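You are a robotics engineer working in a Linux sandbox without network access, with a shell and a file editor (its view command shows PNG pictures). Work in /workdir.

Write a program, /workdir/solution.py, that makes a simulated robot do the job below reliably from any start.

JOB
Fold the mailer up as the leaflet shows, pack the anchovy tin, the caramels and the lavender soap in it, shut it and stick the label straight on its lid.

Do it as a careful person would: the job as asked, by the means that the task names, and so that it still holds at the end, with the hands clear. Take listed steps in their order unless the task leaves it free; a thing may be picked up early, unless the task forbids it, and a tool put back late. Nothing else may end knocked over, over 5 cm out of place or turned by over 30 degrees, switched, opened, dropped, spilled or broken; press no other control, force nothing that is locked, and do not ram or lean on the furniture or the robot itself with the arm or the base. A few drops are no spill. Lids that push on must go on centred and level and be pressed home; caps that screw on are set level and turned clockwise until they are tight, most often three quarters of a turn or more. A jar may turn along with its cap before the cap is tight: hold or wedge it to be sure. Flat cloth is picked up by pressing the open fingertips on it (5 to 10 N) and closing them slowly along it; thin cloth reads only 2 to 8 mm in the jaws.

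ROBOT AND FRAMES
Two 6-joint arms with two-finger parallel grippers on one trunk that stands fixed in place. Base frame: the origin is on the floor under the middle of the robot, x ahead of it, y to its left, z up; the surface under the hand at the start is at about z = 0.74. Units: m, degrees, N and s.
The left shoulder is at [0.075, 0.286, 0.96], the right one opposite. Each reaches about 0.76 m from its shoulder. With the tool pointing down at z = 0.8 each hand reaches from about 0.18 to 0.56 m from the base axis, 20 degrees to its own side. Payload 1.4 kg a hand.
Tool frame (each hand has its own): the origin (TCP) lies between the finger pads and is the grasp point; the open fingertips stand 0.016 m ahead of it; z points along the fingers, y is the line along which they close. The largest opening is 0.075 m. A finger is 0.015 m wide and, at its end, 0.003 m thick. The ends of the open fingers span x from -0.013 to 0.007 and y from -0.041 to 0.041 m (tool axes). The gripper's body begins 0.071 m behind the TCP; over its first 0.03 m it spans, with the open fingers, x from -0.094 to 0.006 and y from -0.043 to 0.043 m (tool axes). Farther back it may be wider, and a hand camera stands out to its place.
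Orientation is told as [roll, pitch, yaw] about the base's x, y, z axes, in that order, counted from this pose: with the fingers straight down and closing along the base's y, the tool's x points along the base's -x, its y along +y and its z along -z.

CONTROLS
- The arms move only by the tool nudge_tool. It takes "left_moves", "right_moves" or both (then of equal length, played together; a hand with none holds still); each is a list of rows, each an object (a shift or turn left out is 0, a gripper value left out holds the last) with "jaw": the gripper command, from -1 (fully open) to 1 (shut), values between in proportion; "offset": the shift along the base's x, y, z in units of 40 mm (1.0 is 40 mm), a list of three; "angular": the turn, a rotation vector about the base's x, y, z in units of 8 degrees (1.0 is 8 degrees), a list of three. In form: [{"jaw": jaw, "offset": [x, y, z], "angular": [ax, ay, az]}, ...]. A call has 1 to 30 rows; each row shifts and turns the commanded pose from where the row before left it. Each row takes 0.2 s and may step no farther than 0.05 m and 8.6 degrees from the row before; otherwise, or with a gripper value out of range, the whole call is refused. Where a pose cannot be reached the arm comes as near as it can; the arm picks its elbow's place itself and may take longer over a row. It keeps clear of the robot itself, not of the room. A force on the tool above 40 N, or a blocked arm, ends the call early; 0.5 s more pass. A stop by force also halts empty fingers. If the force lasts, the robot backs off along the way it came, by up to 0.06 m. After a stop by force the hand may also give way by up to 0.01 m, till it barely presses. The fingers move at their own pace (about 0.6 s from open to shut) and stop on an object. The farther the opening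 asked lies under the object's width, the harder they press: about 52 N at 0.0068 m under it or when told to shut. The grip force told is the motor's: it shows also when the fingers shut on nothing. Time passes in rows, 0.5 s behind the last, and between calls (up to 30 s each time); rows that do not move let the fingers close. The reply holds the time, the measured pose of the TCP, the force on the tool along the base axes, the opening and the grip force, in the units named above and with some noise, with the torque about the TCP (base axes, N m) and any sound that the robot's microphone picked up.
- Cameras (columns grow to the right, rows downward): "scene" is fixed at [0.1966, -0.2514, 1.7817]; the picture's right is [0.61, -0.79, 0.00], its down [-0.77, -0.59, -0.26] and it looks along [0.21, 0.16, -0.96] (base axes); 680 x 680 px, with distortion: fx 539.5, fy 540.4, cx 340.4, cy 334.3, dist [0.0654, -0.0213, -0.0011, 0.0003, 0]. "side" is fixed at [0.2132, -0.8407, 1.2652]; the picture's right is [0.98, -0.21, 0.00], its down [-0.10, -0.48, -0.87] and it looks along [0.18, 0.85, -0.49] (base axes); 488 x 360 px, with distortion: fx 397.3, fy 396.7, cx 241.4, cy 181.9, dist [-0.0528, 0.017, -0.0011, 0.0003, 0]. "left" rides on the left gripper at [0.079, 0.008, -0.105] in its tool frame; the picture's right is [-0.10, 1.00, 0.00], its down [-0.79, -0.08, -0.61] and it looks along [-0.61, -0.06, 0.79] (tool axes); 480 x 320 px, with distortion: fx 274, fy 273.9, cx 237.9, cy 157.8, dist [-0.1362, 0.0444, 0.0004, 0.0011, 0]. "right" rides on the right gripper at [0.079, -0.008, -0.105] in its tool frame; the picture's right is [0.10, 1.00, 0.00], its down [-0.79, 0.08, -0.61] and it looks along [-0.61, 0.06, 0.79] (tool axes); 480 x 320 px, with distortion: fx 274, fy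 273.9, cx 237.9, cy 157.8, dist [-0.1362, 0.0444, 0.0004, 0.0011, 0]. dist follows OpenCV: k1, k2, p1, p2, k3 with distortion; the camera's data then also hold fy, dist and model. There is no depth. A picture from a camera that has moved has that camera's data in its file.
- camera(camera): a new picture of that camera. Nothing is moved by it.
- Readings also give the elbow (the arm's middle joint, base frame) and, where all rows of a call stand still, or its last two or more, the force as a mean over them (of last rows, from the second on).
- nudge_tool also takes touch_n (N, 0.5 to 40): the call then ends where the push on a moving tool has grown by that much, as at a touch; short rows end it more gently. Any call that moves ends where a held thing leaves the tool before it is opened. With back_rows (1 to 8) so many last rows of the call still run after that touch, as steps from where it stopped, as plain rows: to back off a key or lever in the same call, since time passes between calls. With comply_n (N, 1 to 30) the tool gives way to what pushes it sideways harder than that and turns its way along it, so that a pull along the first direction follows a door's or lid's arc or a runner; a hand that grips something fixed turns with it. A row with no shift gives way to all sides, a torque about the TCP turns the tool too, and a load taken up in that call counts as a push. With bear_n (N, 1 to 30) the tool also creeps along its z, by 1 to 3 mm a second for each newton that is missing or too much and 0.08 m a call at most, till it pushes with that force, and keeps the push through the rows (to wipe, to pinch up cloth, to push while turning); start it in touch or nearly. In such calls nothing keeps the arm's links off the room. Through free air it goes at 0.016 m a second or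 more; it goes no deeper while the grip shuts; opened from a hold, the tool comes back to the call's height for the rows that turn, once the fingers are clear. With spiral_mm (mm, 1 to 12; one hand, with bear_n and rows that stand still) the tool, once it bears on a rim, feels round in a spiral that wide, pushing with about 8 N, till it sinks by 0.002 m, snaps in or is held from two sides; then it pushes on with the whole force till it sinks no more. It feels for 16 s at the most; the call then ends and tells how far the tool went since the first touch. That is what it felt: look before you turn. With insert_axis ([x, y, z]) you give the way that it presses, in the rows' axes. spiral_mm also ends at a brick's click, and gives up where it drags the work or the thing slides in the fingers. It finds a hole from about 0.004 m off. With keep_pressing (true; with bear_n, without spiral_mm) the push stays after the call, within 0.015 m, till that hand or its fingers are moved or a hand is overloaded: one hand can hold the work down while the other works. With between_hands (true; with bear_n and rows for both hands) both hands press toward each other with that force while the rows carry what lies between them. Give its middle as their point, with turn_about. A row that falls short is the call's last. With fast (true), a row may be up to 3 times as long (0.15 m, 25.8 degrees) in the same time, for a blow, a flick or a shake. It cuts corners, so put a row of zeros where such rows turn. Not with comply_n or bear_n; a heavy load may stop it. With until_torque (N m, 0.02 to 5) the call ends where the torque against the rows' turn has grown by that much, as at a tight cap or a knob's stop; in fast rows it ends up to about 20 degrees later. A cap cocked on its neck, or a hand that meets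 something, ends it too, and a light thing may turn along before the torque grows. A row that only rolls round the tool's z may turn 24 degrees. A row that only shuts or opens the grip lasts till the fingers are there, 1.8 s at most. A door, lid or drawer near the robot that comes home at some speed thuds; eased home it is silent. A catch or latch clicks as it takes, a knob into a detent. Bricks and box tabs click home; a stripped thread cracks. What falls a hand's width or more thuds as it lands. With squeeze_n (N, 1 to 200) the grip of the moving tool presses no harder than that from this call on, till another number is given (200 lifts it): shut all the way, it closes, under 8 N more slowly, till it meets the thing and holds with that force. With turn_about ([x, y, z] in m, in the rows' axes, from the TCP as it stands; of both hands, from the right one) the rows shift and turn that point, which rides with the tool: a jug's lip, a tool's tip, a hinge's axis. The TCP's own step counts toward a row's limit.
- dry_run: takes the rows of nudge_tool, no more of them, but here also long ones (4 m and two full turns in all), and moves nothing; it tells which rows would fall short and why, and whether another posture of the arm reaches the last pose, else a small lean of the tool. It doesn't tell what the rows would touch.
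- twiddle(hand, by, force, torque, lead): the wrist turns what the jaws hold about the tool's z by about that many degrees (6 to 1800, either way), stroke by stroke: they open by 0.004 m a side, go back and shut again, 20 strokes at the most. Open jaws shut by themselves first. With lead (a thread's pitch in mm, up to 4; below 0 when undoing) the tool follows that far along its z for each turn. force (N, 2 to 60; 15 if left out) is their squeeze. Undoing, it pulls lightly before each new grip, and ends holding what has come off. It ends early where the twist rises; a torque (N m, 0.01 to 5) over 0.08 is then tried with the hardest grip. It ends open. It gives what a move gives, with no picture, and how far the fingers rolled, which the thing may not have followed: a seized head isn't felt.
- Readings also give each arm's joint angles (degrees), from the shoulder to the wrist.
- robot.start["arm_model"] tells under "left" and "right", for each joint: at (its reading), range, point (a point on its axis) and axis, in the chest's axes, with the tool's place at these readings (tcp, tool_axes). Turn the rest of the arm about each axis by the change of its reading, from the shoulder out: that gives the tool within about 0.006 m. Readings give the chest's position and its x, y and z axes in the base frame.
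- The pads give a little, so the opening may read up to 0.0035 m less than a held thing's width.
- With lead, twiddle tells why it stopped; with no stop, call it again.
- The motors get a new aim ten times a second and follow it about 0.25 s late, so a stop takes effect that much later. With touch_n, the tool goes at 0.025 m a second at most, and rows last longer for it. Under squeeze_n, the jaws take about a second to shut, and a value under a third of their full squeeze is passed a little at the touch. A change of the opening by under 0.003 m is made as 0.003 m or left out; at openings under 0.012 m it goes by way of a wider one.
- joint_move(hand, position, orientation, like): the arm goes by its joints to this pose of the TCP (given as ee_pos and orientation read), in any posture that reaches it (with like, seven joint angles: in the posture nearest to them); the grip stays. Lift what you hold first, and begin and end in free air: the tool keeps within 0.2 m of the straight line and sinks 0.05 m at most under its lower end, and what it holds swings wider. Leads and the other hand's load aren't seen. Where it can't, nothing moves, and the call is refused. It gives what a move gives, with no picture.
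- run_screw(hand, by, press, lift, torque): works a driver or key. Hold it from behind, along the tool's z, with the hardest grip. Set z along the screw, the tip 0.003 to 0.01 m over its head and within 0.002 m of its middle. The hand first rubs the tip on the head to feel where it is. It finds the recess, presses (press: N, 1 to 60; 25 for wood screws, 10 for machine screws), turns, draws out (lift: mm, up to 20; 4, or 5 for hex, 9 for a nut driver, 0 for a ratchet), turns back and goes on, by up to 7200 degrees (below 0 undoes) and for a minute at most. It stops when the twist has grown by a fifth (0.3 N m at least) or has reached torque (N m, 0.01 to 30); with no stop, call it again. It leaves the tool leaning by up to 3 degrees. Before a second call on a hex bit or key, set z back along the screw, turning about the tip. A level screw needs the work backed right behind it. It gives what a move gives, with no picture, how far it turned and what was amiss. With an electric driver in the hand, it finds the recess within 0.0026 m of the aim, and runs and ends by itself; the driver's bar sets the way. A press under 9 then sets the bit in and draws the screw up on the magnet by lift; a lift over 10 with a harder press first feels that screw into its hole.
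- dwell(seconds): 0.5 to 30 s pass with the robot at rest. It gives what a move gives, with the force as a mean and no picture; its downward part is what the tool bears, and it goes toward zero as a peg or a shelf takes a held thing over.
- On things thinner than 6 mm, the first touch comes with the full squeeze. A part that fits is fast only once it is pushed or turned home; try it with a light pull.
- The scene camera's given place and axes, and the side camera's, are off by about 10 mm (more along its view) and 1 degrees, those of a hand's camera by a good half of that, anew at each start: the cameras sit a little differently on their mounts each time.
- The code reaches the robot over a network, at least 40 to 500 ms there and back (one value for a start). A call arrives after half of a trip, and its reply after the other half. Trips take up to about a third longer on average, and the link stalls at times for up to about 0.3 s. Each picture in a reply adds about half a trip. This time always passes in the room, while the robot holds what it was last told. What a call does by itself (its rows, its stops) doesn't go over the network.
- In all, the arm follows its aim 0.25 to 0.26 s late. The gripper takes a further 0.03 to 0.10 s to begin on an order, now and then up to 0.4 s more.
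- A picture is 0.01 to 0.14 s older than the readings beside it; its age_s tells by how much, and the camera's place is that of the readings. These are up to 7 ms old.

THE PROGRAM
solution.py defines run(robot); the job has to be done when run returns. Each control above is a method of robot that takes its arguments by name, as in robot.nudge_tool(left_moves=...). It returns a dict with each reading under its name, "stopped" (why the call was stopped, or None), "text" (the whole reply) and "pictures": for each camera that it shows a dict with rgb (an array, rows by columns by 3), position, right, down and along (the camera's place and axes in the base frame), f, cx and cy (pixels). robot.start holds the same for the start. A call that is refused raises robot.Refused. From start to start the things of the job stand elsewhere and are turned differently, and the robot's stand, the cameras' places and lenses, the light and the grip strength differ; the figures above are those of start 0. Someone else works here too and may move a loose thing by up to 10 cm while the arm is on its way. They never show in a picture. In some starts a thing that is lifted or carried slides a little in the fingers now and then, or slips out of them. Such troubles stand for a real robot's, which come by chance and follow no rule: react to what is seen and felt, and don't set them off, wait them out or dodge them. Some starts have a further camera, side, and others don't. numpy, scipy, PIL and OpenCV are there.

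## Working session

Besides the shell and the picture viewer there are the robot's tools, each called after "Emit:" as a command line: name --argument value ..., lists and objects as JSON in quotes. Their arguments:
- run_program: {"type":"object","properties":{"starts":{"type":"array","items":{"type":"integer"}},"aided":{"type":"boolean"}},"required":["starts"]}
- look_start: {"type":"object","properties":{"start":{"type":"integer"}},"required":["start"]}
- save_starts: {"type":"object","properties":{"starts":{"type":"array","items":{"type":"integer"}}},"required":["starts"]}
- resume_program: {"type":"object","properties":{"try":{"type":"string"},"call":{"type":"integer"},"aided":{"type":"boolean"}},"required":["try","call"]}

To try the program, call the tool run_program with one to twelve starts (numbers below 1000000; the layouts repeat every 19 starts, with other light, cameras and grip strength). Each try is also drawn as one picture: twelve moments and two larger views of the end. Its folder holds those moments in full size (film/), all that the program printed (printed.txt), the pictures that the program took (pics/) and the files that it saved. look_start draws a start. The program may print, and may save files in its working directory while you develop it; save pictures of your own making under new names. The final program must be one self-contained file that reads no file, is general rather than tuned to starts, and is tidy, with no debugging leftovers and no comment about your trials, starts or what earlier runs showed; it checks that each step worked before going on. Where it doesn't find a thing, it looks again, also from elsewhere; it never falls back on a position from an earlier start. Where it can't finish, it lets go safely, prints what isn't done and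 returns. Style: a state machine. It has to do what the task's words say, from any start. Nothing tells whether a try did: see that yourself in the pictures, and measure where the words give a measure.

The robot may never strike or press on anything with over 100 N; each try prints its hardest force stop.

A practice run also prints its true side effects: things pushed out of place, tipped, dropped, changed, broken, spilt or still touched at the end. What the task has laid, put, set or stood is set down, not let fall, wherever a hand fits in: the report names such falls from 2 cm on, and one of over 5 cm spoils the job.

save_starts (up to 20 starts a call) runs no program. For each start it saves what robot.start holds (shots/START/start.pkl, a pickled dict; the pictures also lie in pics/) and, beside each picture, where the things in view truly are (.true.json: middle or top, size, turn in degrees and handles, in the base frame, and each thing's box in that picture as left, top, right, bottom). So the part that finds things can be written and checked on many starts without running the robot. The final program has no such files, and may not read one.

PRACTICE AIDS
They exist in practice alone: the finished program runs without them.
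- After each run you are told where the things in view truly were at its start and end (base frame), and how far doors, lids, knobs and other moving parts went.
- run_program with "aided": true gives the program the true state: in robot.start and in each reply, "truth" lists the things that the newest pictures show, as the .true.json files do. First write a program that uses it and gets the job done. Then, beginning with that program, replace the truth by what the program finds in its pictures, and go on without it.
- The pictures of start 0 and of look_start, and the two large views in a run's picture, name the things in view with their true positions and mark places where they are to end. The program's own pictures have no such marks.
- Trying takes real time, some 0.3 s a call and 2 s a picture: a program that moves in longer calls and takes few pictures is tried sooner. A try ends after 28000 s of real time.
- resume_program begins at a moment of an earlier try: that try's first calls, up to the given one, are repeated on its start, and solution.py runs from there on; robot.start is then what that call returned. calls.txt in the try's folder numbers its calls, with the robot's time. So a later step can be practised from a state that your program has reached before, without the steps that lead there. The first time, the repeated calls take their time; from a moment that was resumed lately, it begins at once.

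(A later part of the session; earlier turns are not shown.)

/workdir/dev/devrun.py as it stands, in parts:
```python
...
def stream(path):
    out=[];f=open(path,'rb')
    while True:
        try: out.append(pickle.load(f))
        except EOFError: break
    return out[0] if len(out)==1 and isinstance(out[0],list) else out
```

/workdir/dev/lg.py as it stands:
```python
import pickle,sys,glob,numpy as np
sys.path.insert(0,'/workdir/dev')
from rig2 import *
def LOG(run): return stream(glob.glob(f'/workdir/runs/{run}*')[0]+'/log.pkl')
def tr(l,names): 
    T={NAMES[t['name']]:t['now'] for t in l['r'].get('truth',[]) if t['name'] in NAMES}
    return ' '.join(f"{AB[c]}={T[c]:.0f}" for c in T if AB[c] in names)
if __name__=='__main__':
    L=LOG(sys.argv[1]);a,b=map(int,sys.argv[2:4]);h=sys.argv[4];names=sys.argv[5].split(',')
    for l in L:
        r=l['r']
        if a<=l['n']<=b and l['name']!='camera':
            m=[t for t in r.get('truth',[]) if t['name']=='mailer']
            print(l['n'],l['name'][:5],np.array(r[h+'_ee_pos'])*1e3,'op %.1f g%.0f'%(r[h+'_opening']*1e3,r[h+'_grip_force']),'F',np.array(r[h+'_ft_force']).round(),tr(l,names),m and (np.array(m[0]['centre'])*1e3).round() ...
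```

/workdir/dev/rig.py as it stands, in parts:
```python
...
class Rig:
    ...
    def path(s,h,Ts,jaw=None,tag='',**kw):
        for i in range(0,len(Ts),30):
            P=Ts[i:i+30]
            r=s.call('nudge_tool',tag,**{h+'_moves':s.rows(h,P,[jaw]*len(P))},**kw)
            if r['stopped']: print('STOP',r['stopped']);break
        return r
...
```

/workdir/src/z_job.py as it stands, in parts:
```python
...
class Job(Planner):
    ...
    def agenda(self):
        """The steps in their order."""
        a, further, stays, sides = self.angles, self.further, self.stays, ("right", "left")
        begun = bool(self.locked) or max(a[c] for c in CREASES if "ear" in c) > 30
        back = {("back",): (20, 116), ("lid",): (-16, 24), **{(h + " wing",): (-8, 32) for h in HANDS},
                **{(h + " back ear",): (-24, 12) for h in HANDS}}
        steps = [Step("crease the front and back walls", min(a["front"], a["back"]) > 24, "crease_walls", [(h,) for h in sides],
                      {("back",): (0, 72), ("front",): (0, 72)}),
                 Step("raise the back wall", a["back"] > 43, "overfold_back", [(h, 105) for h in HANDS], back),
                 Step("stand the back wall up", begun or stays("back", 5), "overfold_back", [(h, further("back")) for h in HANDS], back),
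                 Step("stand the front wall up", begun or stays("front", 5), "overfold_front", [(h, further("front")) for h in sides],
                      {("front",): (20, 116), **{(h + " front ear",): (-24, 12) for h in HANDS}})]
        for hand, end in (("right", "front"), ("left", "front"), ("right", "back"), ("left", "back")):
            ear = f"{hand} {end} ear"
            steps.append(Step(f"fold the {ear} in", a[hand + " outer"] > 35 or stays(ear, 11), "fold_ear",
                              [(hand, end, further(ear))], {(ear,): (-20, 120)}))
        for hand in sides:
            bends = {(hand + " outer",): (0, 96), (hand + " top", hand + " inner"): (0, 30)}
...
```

```bash
cd /workdir; cat > dev/tab.py <<'E'
"""tab position in every reply with a rolled side: y, z of the tabs' end"""
import glob,sys,numpy as np
sys.path.insert(0,'/workdir/dev')
from devrun import stream
u=lambda a:np.array([np.cos(np.radians(a)),np.sin(np.radians(a))])
for pat in sys.argv[1:]:
  for f in sorted(glob.glob(f'/workdir/runs/{pat}*/log.pkl')):
    done={};out=[]
    for l in stream(f):
        if not isinstance(l,dict) or 'r' not in l or l['name']!='nudge_tool': continue
        tr={t['name']:t.get('now') for t in l['r'].get('truth',[])}
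        for h in('left','right'):
            O,T,I=[tr.get(f'mailer {h} {n}') for n in('outer wall','wall top','inner wall')]
            if None in(O,T,I) or T+I<176 or T<64 or done.get(h,0)>1: continue
            p=np.array([98.3,1.4])+63*u(O)+6.9*u(O+T)+64*u(O+T+I);c='click' in l['r']['text']
            if c or h in done: done[h]=done.get(h,0)+1
            out.append(f"{l['n']}{h[0]} T{T:.0f} y{p[0]:.1f} F{l['r'][h+'_ft_force'][2]:.0f} g{l['r'][h+'_grip_force']:.0f}"+' CLICK'*c)
    if out: print(f.split('/')[-2],' | '.join(out[:14]))
E
python dev/tab.py 075 076_start0 076_start9 077_start11 077_start13 077_start8 077_start9 077_start2 087 088 089 090 091
```

```text
075_start2 732r T69 y92.0 F-5 g50 | 735r T68 y91.8 F-0 g21 | 736r T68 y91.8 F0 g21 | 737r T68 y91.9 F14 g22 | 738r T68 y91.9 F19 g22 | 739r T68 y91.8 F24 g22 | 740r T68 y91.8 F26 g23 | 741r T68 y91.9 F28 g24 | 742r T69 y91.9 F27 g23 | 743r T68 y91.9 F6 g0
075_start5 648r T73 y91.9 F-3 g52 | 649r T73 y90.7 F-4 g0 | 650r T73 y90.7 F-3 g0 | 651r T73 y91.9 F-0 g8 | 652r T73 y91.8 F1 g8 | 653r T76 y91.9 F14 g10 | 654r T81 y91.8 F17 g11 CLICK | 655r T81 y91.8 F4 g9
076_start0 700r T69 y92.0 F4 g51 | 703r T69 y90.3 F0 g7 | 704r T70 y91.8 F9 g7 | 705r T70 y91.9 F12 g7 | 706r T70 y91.8 F10 g7 | 707r T70 y91.9 F2 g5 | 708r T70 y87.5 F2 g0 | 710r T70 y91.8 F-1 g33 | 711r T71 y91.9 F9 g33 | 712r T71 y91.9 F14 g33 | 713r T71 y91.8 F21 g32 | 714r T71 y91.9 F26 g32 | 715r T71 y91.9 F-0 g32 | 716r T69 y90.4 F-1 g0
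076_start9 659r T73 y91.9 F3 g50 | 660r T74 y90.7 F-1 g0 | 661r T75 y90.6 F-4 g0 | 662r T76 y91.8 F0 g28 | 663r T76 y91.8 F12 g29 | 664r T76 y91.8 F19 g28 | 665r T76 y91.8 F26 g29 | 666r T80 y91.8 F28 g28 | 667r T80 y91.8 F-0 g29 CLICK | 668r T80 y90.6 F0 g0 | 768l T72 y92.0 F-1 g50 | 769l T78 y90.7 F-2 g0 | 770l T78 y90.7 F-4 g0 | 771l T79 y91.9 F1 g29
077_start11 694r T65 y91.8 F13 g6 | 695r T67 y92.0 F5 g6 | 696r T81 y91.8 F20 g10 CLICK | 697r T81 y91.8 F18 g10
077_start13 863r T64 y91.1 F8 g13 | 908r T78 y91.8 F17 g8 | 909r T80 y91.8 F4 g8 CLICK | 910r T80 y91.8 F17 g8 | 1101l T66 y87.6 F4 g0 | 1102l T67 y88.0 F4 g0
077_start8 844r T70 y91.8 F8 g8 | 845r T70 y91.8 F12 g8 | 846r T73 y91.8 F8 g7 | 847r T82 y90.7 F1 g0 CLICK | 848r T82 y90.7 F8 g0
077_start9 596r T67 y91.8 F8 g4 | 597r T67 y91.8 F12 g6 | 598r T68 y91.9 F6 g5 | 599r T72 y91.8 F19 g9 | 600r T74 y91.9 F7 g8 | 601r T74 y91.9 F6 g8 | 602r T74 y91.9 F9 g8 | 603r T74 y91.9 F7 g8 | 604r T80 y92.0 F19 g10 CLICK | 605r T80 y91.8 F16 g10
077_start2 777r T66 y91.9 F7 g5 | 778r T66 y91.9 F13 g6 | 779r T67 y91.8 F4 g5 | 780r T70 y91.9 F18 g8 | 781r T71 y91.9 F5 g7 | 782r T71 y91.9 F2 g6 | 783r T71 y91.9 F1 g6 | 784r T71 y90.7 F-0 g3 | 785r T71 y90.7 F0 g3 | 786r T71 y90.7 F0 g0 | 787r T71 y90.7 F-3 g0 | 788r T71 y90.7 F-3 g0 | 790r T71 y90.7 F-3 g0 | 792r T71 y90.7 F-2 g0
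087_start5 581r T64 y91.7 F15 g2 | 582r T66 y91.9 F20 g3 | 583r T68 y91.9 F24 g4 | 584r T70 y91.8 F27 g5 | 585r T70 y91.7 F30 g5 | 586r T70 y91.8 F10 g4
088_start5 582r T67 y91.8 F24 g4 | 583r T69 y91.8 F30 g6 | 584r T71 y91.9 F34 g5 | 585r T84 y91.9 F32 g2 CLICK | 586r T94 y91.9 F4 g2
089_start5 582r T67 y91.4 F24 g4 | 583r T69 y91.6 F28 g5 | 584r T71 y91.3 F33 g5 | 585r T71 y91.6 F6 g4 | 586r T69 y91.7 F5 g3
090_start5 584r T66 y91.9 F21 g4 | 585r T68 y91.9 F25 g6 | 586r T70 y91.8 F28 g6 | 587r T71 y91.8 F33 g6 | 588r T71 y91.9 F35 g6 | 589r T71 y91.9 F8 g5
091_start5 589r T70 y91.9 F-2 g26 | 590r T70 y90.4 F12 g1 | 591r T69 y90.3 F14 g4 | 592r T69 y90.3 F19 g5 | 593r T69 y90.3 F27 g7 | 594r T69 y90.4 F29 g7 | 595r T69 y90.4 F34 g7 | 596r T69 y90.4 F37 g7 | 597r T69 y90.4 F5 g3
```

```bash
cd /workdir; for s in 2 5 6 7 8 9 11 13; do echo "--- $s"; grep -E "== stand|^END" runs/077_start$s/trace.txt | awk '/== stand/{print; f=1; next} f{print; f=0}' | sed -E 's/ +/ /g' | grep -oE "stand the [a-z]+ wall up \('[a-z]+', [0-9.a-z(]+|[FB]W=[0-9?]+" | tr '\n' ' ' | sed 's/stand the/\n/g' | cut -c1-90; echo; done; sed -n 1,60p src/d_base.py | head -5
```

```text
--- 2

 back wall up ('left', 150 
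 front wall up ('right', 152 BW=79? FW=83 

--- 5

 back wall up ('left', 150 
 front wall up ('right', 152 BW=84? FW=87 

--- 6

 back wall up ('left', 150 
 front wall up ('left', 152 BW=84 FW=85 

--- 7

 back wall up ('right', 150 
 front wall up ('right', 152 BW=83 FW=85 

--- 8

 back wall up ('left', 150 
 front wall up ('right', 152 BW=89 FW=88 

--- 9

 back wall up ('right', 150 
 front wall up ('right', 152 BW=89 FW=88 

--- 11

 back wall up ('left', 150 
 front wall up ('right', 152 BW=89 FW=88 

--- 13

 back wall up ('left', 150 
 front wall up ('left', 152 BW=89 FW=88 



# ---------------------------------------------------------------- looking and getting about

AHEAD, LEFT = np.array([1.0, 0.0, 0.0]), np.array([0.0, 1.0, 0.0])
```

```bash
cd /workdir; cat src/d_base.py
```

```text
# ---------------------------------------------------------------- looking and getting about

AHEAD, LEFT = np.array([1.0, 0.0, 0.0]), np.array([0.0, 1.0, 0.0])
SPINE = np.array([0.007, 0.0, 0.016])  # the end of the fingers' straight edge
AREAS = {"mailer": (0.18, 0.62, -0.3, 0.38), "feeder": (0.25, 0.8, -0.65, 0.2), "leaflet": (0.5, 0.95, -0.4, 0.5),
         **{name: (0.15, 0.8, -0.62, 0.68) for name in GOODS}}
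YAWS = {"mailer": np.arange(0, 360, 6), "feeder": np.arange(-70, 71, 10), "leaflet": np.arange(-32, 33, 4),
        **{name: np.arange(0, 180, 15) for name in GOODS}}


class Moved(Trouble):
    """A thing is no longer where the hand set out for."""


def jaws_at(opening):
    return 1 - 2 * opening / 0.075


def sided(hand, yaw, ahead, leftward):
    """Tool axes as given for work on the left side, mirrored for the right."""
    return aim(SIDE[hand] * yaw, ahead, SIDE[hand] * leftward)


def agreement(marks, name):
    """How many marks of a thing or a panel the pictures should show, and the share of them that they do."""
    agreed = [ok for *owners, ok in marks if name in owners]
    return len(agreed), sum(agreed) / max(len(agreed), 1)


class Worker:
    """Looks at the things and moves the hands among them. Poses called local are in the mailer's frame."""

    def __init__(self, hands):
        self.hands, self.sight = hands, Sight(hands)
        self.angles, self.square = dict.fromkeys(CREASES, 0.0), set()
        self.loads, self.edges, self.views, self.marks = {}, [], [], []

    @property
    def box(self):
        return self.sight.pose("mailer")

    def expect(self, condition, otherwise):
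        if not condition:
            raise Trouble(otherwise)

    def trace(self, text, hand=None, tip=TIP):
        pass

    # ------------------------------------------------------------ looking

    def take_views(self, cameras=None):
        """New pictures; a hand that presses on something is bent, and takes none."""
        self.views = [self.sight.view(c) for c in cameras or self.sight.cameras if c not in HANDS or length(self.hands[c].push) < 5]

    def tell_creases(self):
        self.sight.state[STATE["creases"]] = np.radians([self.angles[c] for c in CREASES])

    def fit(self, things, slack):
        """Fit to the newest pictures; slack holds the creases that are in more doubt than usual."""
        self.tell_creases()
        return self.sight.fit(self.views, things, [0.5 if c in self.square else slack.get(c, 2.0 if self.angles[c] else 0.7) for c in CREASES])

    def search(self, thing, near=False):
        """Search the newest pictures for a thing: near its last place, or all over."""
        area, yaws, height = AREAS.get(thing), YAWS.get(thing), TABLE
        if near:
            x, y, height = self.sight.pose(thing)[:3, 3]
            area = (x - 0.14, x + 0.14, y - 0.14, y + 0.14)
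            yaws = heading(self.sight.pose(thing)) + np.arange(-60, 61, 6) if thing in ("mailer", "label") else yaws
        self.tell_creases()
        pose, match = self.sight.find(self.views, thing, area, yaws, height)
        self.trace(f"search {thing} {match:.2f}")
        return pose if match > (0.2 if thing == "leaflet" else 0.45) else None

    def locate(self, thing, stirred=0.0, slack={}, anywhere=False):
        """Measure a thing in the newest pictures, where it may have shifted by so much.

        Gives the share of its edges that agree, or 0 if it wasn't seen.
        """
        sight, tries = self.sight, []
        for searching in (False, True):
            kept, known = (sight.state.copy(), sight.doubt.copy(), dict(sight.heights)), thing in sight.heights
            pose = self.search(thing, known and not anywhere) if searching else sight.pose(thing) if known else None
            if pose is not None:
                shift = 0.012 if searching else stirred
                sight.suppose(thing, pose, shift, shift * (300 if thing == "mailer" else 700))
                state, doubt, marks = self.fit([thing], slack)
                count, share = agreement(marks, thing)
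                self.trace(f"locate {thing} {count} {share:.2f}")
                if count >= 8:
                    tries.append((share - 0.1 * searching, pose, state, doubt, marks))
            sight.state, sight.doubt, sight.heights = kept
            if tries and tries[-1][0] > 0.72:
                break
        share, pose, state, doubt, self.marks = max(tries, key=lambda t: t[0], default=(0,) * 5)
        if share < 0.45:
            return 0.0
        sight.heights[thing] = pose[2, 3]
        sight.accept(state, doubt)
        if thing == "mailer":
            for crease, angle in zip(CREASES, np.degrees(state[STATE["creases"]])):
                if crease not in self.square and (self.angles[crease] or crease in slack):
                    self.angles[crease] = angle
        return share

    def look(self, stirred=0.003, slack={}, cameras=None):
        """Look at the mailer. Tells whether it was seen."""
        self.take_views(cameras)
        return self.locate("mailer", stirred, slack)

    def measure(self, creases, low, high):
        """Find in the newest pictures how far some creases, which bend alike, are folded."""
        self.tell_creases()
        step, expected = 4.0 / len(creases), self.angles[creases[0]]
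        angles = np.arange(low, high + 1.0, step) + 1e-3
        best = angles[(self.sight.scan(self.views, creases, angles, step, creases[0]) - 0.04 * abs(angles - expected)).argmax()]
        new, old = self.sight.scan(self.views, creases, [best, expected], step, "floor")
        self.trace(f"scan {creases[0]} {expected:.0f} {best:.0f} {new - old:.0f}")
        if new - old > 0.05 * abs(best - expected):
            self.angles.update(dict.fromkeys(creases, best))

    def check(self, ranges, stirred=0.003):
        """Look at the mailer after work on some creases; ranges tells for each group how far it may be folded now."""
        self.take_views()
        return self.assess(ranges, stirred)

    def assess(self, ranges, stirred):
        """Measure the creases that were worked on, and any other whose panel isn't where it should be."""
        ranges = {group: span for group, span in ranges.items() if group[0] not in self.square}
        worked = [crease for group in ranges for crease in group]
        seen = self.locate("mailer", stirred, dict.fromkeys(worked, 6.0))
        for group, span in ranges.items():
            self.measure(group, *span)
        seen = self.locate("mailer", 0.001 if seen else stirred, dict.fromkeys(worked, 2.5))
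        counts = {c: agreement(self.marks, c) for c in CREASES if seen and c not in worked and c not in self.square
                  and not ("ear" in c and self.angles[c.split()[0] + " outer"] > 35)}
        strays = [crease for crease, (count, share) in counts.items() if count >= 10 and share < 0.45]
        for crease in strays:
            self.measure((crease,), -20 * ("ear" in crease), 116)
        return self.locate("mailer", 0.001, dict.fromkeys(strays, 2.5)) if strays else seen

    def reassess(self, ranges):
        """Look at the mailer after a mishap: till its sides are up, it may lie on its floor or on its back."""
        sight, outcomes = self.sight, []
        self.take_views()
        for root in ("floor", "back") if 3 < max(self.angles["back"], 90 * (("back",) in ranges)) else ("floor",):
            kept = sight.state.copy(), sight.doubt.copy(), dict(self.angles)
            sight.root = root
            outcomes.append((self.assess(ranges, 0.008) + 0.03 * (root == "floor"), root, sight.state, sight.doubt, self.angles))
            sight.state, sight.doubt, self.angles = kept
            if outcomes[0][0] > 0.85:
                break
        share, sight.root, state, doubt, self.angles = max(outcomes, key=lambda outcome: outcome[0])
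        sight.accept(state, doubt)
        return share > 0.4

    # ------------------------------------------------------------ getting about

    def solid(self, thing):
        """A slab that covers a thing other than the mailer."""
        pose = self.sight.pose(thing)
        if thing == "feeder":
            return Slab(pose, np.vstack([FEEDER, LABEL]), FEEDER_TOP + 0.002)
        if thing == "leaflet":
            return Slab(pose @ LEAFLET @ frame(-0.05 * UP), rectangle(0.3, 0.425) + [0.148, 0], 0.05)
        return Slab(pose, rectangle(*GOODS[thing]["size"][:2]), GOODS[thing]["size"][2])

    def solids(self, *but):
        return [self.solid(thing) for thing in self.sight.heights if thing not in ("mailer", "label") + but]

    def panels(self):
        """The local pose of each panel."""
        poses = folded(self.angles)
        return {name: inverse(poses[self.sight.root]) @ poses[name] for name in PANELS}

    def outline(self):
        """Local points along the edges of the panels."""
        panels = self.panels()
        return np.vstack([place(panels[p.name], np.vstack([p.corners, p.marks[1::3, :3]])) for p in PARTS if p.thing == "mailer"])

    def router(self, hand, jaw=None, but=()):
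        opening = self.hands[hand].opening if jaw is None else 0.075 * (1 - jaw) / 2
        raised = [Slab(self.box @ T, PANELS[name][3], CARD) for name, T in self.panels().items() if abs(T[2, 2] - 1) + abs(T[2, 3]) > 0.003]
        return Router(self.hands, hand, raised + self.solids(*but), opening, self.loads.get(hand))

    def rise(self, hand, height):
        """Lift a hand to a height: straight up, or where its arm is stretched, toward the shoulder."""
        arm = self.hands[hand]
        lift, inward = TABLE + height - place(arm.goal, TIP)[2], unit((arm.points[0] - arm.goal[:3, 3]) * [1, 1, 0])
        if lift > 0.002:
            ends = [shifted(arm.goal, lift * (UP + share * inward)) for share in (0, 0.3, 0.7)]
            self.hands.go(hand, max(ends, key=lambda T: min(arm.slack(arm.posture(T)), 0.0)))

    def travel(self, hand, pose, height, jaw=None):
        """To a pose, by way of a height over the table."""
        self.rise(hand, min(height, 0.1))
        self.hands.anchor(hand)
        router, fall = self.router(hand, jaw), max(0.0, TABLE + height - place(pose, TIP)[2])
        ways = [way * fall * share for share in (1, 0.5) for way in (UP, UP / 2 + pose[:3, 2] / min(2 * pose[2, 2], -1), pose[:3, 2] / min(pose[2, 2], -0.5))]
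        above = max((shifted(pose, way) for way in ways), key=lambda T: min(0.012, router.room(line(pose, T, 0.02)).min()))
        self.trace(f"room {hand[0]} {router.room(line(pose, above, 0.02) + [pose]).min() * 1e3:.0f}")
        self.hands.go(hand, *router.route(above), pose, jaw=jaw, rest=1, free=True)

    def reach(self, hand, local, height, jaw=None):
        self.travel(hand, self.box @ local, height, jaw)

    def approach(self, hand, local, height, jaw=None):
        """Travel to a local pose, and make sure there that the mailer has stayed."""
        aimed = self.box @ local
        self.reach(hand, local, height, jaw)
        seen = self.look(cameras=["scene", *HANDS]) or self.look(0.01)
        if not seen or length((self.box @ local - aimed)[:3, 3]) > 0.012:
            raise Moved("the mailer has moved")
        if length(gap(self.box @ local, self.hands[hand].goal)[:3]) > 0.0015:
            self.go(hand, local, step=0.004, rest=1, free=True)

    def park(self, hand):
        """Wait beside the mailer, with the camera on it."""
        x, y = self.box[:2, 3]
        pose = tip_at([max(x - 0.07, 0.29), y + SIDE[hand] * 0.25, TABLE + 0.16], sided(hand, -25, 8, -14))
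        if length(gap(pose, self.hands[hand].goal)) > 0.04:
            self.travel(hand, pose, 0.12)

    def go(self, hand, *poses, push=None, **options):
        """Straight lines through local poses, with a local push."""
        self.hands.go(hand, *[self.box @ T for T in poses], push=None if push is None else self.box[:3, :3] @ push, **options)

    def follow(self, paths, jaws=None, pushes={}, **options):
        """Paths of local poses, with local pushes."""
        self.hands.follow({h: [self.box @ T for T in path] for h, path in paths.items()}, jaws,
                          pushes={h: np.asarray(p) @ self.box[:3, :3].T for h, p in pushes.items()}, **options)

    def press(self, hand, push, rows=3):
        self.hands.press(hand, self.box[:3, :3] @ push, rows)

    def take_along(self, hands, shifts):
        """Move a thing on which these hands press over the table, by a stack of ever greater shifts, and lift off it."""
        arms = {h: self.hands[h] for h in hands}
        paths = {h: shifts @ tip_at(place(arm.pose, arm.contact), arm.goal[:3, :3], arm.contact) for h, arm in arms.items()}
        drags = {h: 2 * unit(np.gradient(place(paths[h], arm.contact), axis=0) + 1e-9) for h, arm in arms.items()}
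        self.hands.follow(paths, pushes={h: drags[h] - 4 * UP for h in arms}, rest=2)
        for _ in range(4):
            lags = [(place(arm.goal, arm.contact) - place(arm.pose, arm.contact)) * [1, 1, 0] for arm in arms.values()]
            self.trace(f"lags {np.array(lags)[:, :2].ravel() * 1e3}")
            if max(map(length, lags)) < 0.003:
                break
            for arm, lag in zip(arms.values(), lags):
                arm.push = 2 * lag / max(length(lag), 0.004) - 4 * UP
            self.hands.send({h: [arm.correct()] * 3 for h, arm in arms.items()})
        self.hands.follow({h: [arm.goal] * 2 for h, arm in arms.items()}, pushes=dict.fromkeys(arms, -3 * UP))
        self.hands.follow({h: line(arm.goal, shifted(arm.goal, 0.025 * UP), 0.008) for h, arm in arms.items()})
        for arm in arms.values():
            arm.contact = TIP

    # ------------------------------------------------------------ the survey

    def stand_aside(self, hand, x=0.28, y=0.5):
        pose = tip_at([x, SIDE[hand] * y, TABLE + 0.23], sided(hand, 0, 0, 0))
        self.hands.anchor(hand)
        jaw = None if hand in self.loads else OPEN
        self.hands.go(hand, *self.router(hand, jaw).route(pose), jaw=jaw, rest=1, free=True)

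    def calibrate(self, hand):
        """Look at the blank from many sides, which tells the errors of the arm and of its camera."""
        views, mount = [], self.sight.view(hand).mount
        for swing in ((0, 0, 0), (-40, 22, 5), (-95, 8, -12), (-55, -6, -38), (0, 25, -20), (35, 8, -48), (85, 0, -35), (50, -10, -15)):
            R, router = sided(hand, *swing), self.router(hand, OPEN)
            ray = R @ unit([-0.42, 0, 1])
            target = place(self.box, [0.05, 0, 0])
            poses = [tip_at(target + shift - far * ray, R, mount[:3, 3]) for far in (0.3, 0.35)
                     for shift in np.array([(x, SIDE[hand] * y, 0) for y in (0, 0.06, 0.12) for x in (0, -0.05, 0.05, -0.1)])]
            poses = [T for T, room in zip(poses, router.room(poses)) if room > 0.025 and place(T, TIP)[2] > TABLE + 0.115]
            if poses:
                self.hands.go(hand, *router.route(poses[0]), rest=1, free=True)
                self.look(cameras=[hand], stirred=0.0001)
                views += self.views
        self.expect(len(views) > 3, f"the {hand} hand can't look at the blank")
        self.sight.find_fingertips(hand, views)

    def seek(self, things):
        """Find things, from one place after another till all are found."""
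        for x, y in ((0.28, 0.5), (0.26, 0.34), (0.24, 0.57), (0.37, 0.24)):
            for hand in sorted(HANDS, key=lambda h: -SIDE[h] * self.hands[h].tip[1]):
                self.stand_aside(hand, x, y)
            self.take_views()
            self.edges = max(self.edges, self.sight.table_edges(self.views[0]), key=len)
            if "leaflet" in things and self.search("leaflet") is not None:
                self.sight.suppose("leaflet", self.search("leaflet"))
            things = [t for t in things if not (t in self.sight.heights if t == "leaflet" else self.locate(t, 0.004, anywhere=True))]
            if not things:
                return
        self.expect(things == ["leaflet"], f"not found: {', '.join(things)}")

    def survey(self):
        self.hands.limber()
        self.seek(["mailer"])
        for hand in HANDS:
            self.calibrate(hand)
            self.stand_aside(hand)
        self.seek(["mailer", "feeder", "leaflet", *GOODS])
```

```bash
cd /workdir; python - <<'E'
import sys; sys.path.insert(0,'/workdir/dev')
from lg import *
for s in (2,5,6,8,13):
    L=[l for l in LOG(f'077_start{s}/'.rstrip('/')) if isinstance(l,dict) and 'r' in l] if s!=1 else []
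    for w in('back','front'):
        seq=[(l['n'],t['now'],l['name']) for l in L for t in l['r'].get('truth',[]) if t['name']==f'mailer {w} wall']
        i=max(range(len(seq)),key=lambda k:seq[k][1])
        print(s,w,[(n,round(a)) for n,a,_ in seq[i-2:i+5]],'later',[round(a) for n,a,_ in seq[i+12::45]][:9])
E
grep -n "stand the back" -A26 runs/077_start2/trace.txt | grep -E "swing|held|SEE" | cut -c1-130 | tail -9
```

```text
2 back [(267, 91), (268, 101), (269, 101), (270, 56), (271, 53), (272, 53), (273, 53)] later [53, 85, 77, 76, 83, 79, 79]
2 front [(352, 143), (353, 144), (354, 145), (355, 86), (356, 86), (357, 86), (358, 86)] later [86, 82, 80, 87, 83, 83]
5 back [(221, 91), (222, 101), (223, 101), (224, 56), (225, 53), (226, 53), (227, 53)] later [53, 85, 75, 81, 84]
5 front [(307, 142), (308, 144), (309, 145), (310, 86), (311, 86), (312, 86), (313, 86)] later [86, 81, 81, 87, 88]
6 back [(199, 82), (200, 91), (201, 100), (202, 100), (203, 57), (204, 52), (205, 52)] later [47, 84, 74, 86, 81]
6 front [(344, 141), (345, 142), (346, 143), (347, 85), (348, 85), (349, 85), (350, 85)] later [85, 80, 80, 92, 85]
8 back [(329, 92), (330, 101), (331, 101), (332, 58), (333, 53), (334, 53), (335, 53)] later [53, 84, 75, 83, 85, 88, 88, 89, 89]
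8 front [(414, 136), (415, 142), (416, 144), (417, 85), (418, 85), (419, 85), (420, 85)] later [85, 80, 80, 86, 87, 88, 88, 89, 88]
13 back [(444, 93), (445, 100), (446, 100), (447, 55), (448, 52), (449, 52), (450, 52)] later [47, 85, 76, 78, 87, 88, 88, 89, 89]
13 front [(586, 140), (587, 142), (588, 144), (589, 85), (590, 85), (591, 85), (592, 85)] later [85, 80, 80, 92, 88, 88, 88, 88]
230-  [305] swing 120 force 1.4 l [19.  94.5 76.7] miss [-1.7 -1.2 -1.6] felt [-0.6 -1.4 -1.2]
231-  [306] swing 128 force 1.6 l [13.1 83.9 63.6] miss [-0.9 -2.6  0.3] felt [-0.9 -1.9 -1.6]
232-  [307] swing 135 force 1.6 l [ 7.6 83.2 56.1] miss [-3.5 -7.7  1.5] felt [-0.6 -5.2 -2.6]
233-  [308] swing 143 force 1.8 l [ 5.1 82.7 53.6] miss [-11.3 -10.   -1.1] felt [-1.2 -8.3 -5. ]
234-  [309] swing 143 force 2.4 l [ 3.8 82.7 52.4] miss [-10.  -10.    0.1] felt [-1.7 -7.4 -4.7]
235-  [310] swing 150 force 2.8 l [ 0.7 82.  48.9] miss [-17.7 -12.5  -2.7] felt [ -2.6 -10.8  -7.8]
236-  [311] swing 150 force 3.7 l [-0.7 82.1 47.4] miss [-16.3 -12.5  -1.2] felt [-3.  -9.8 -7.5]
237-  [312] swing 150 force 4.4 l [-1.5 82.2 45.9] miss [-15.4 -12.7   0.2] felt [-3.4 -9.1 -7.3]
238-  [313] held l [-2.9 82.3 44.2] miss [-14.1 -12.7   2. ] felt [-3.6 -7.8 -6.1]
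```

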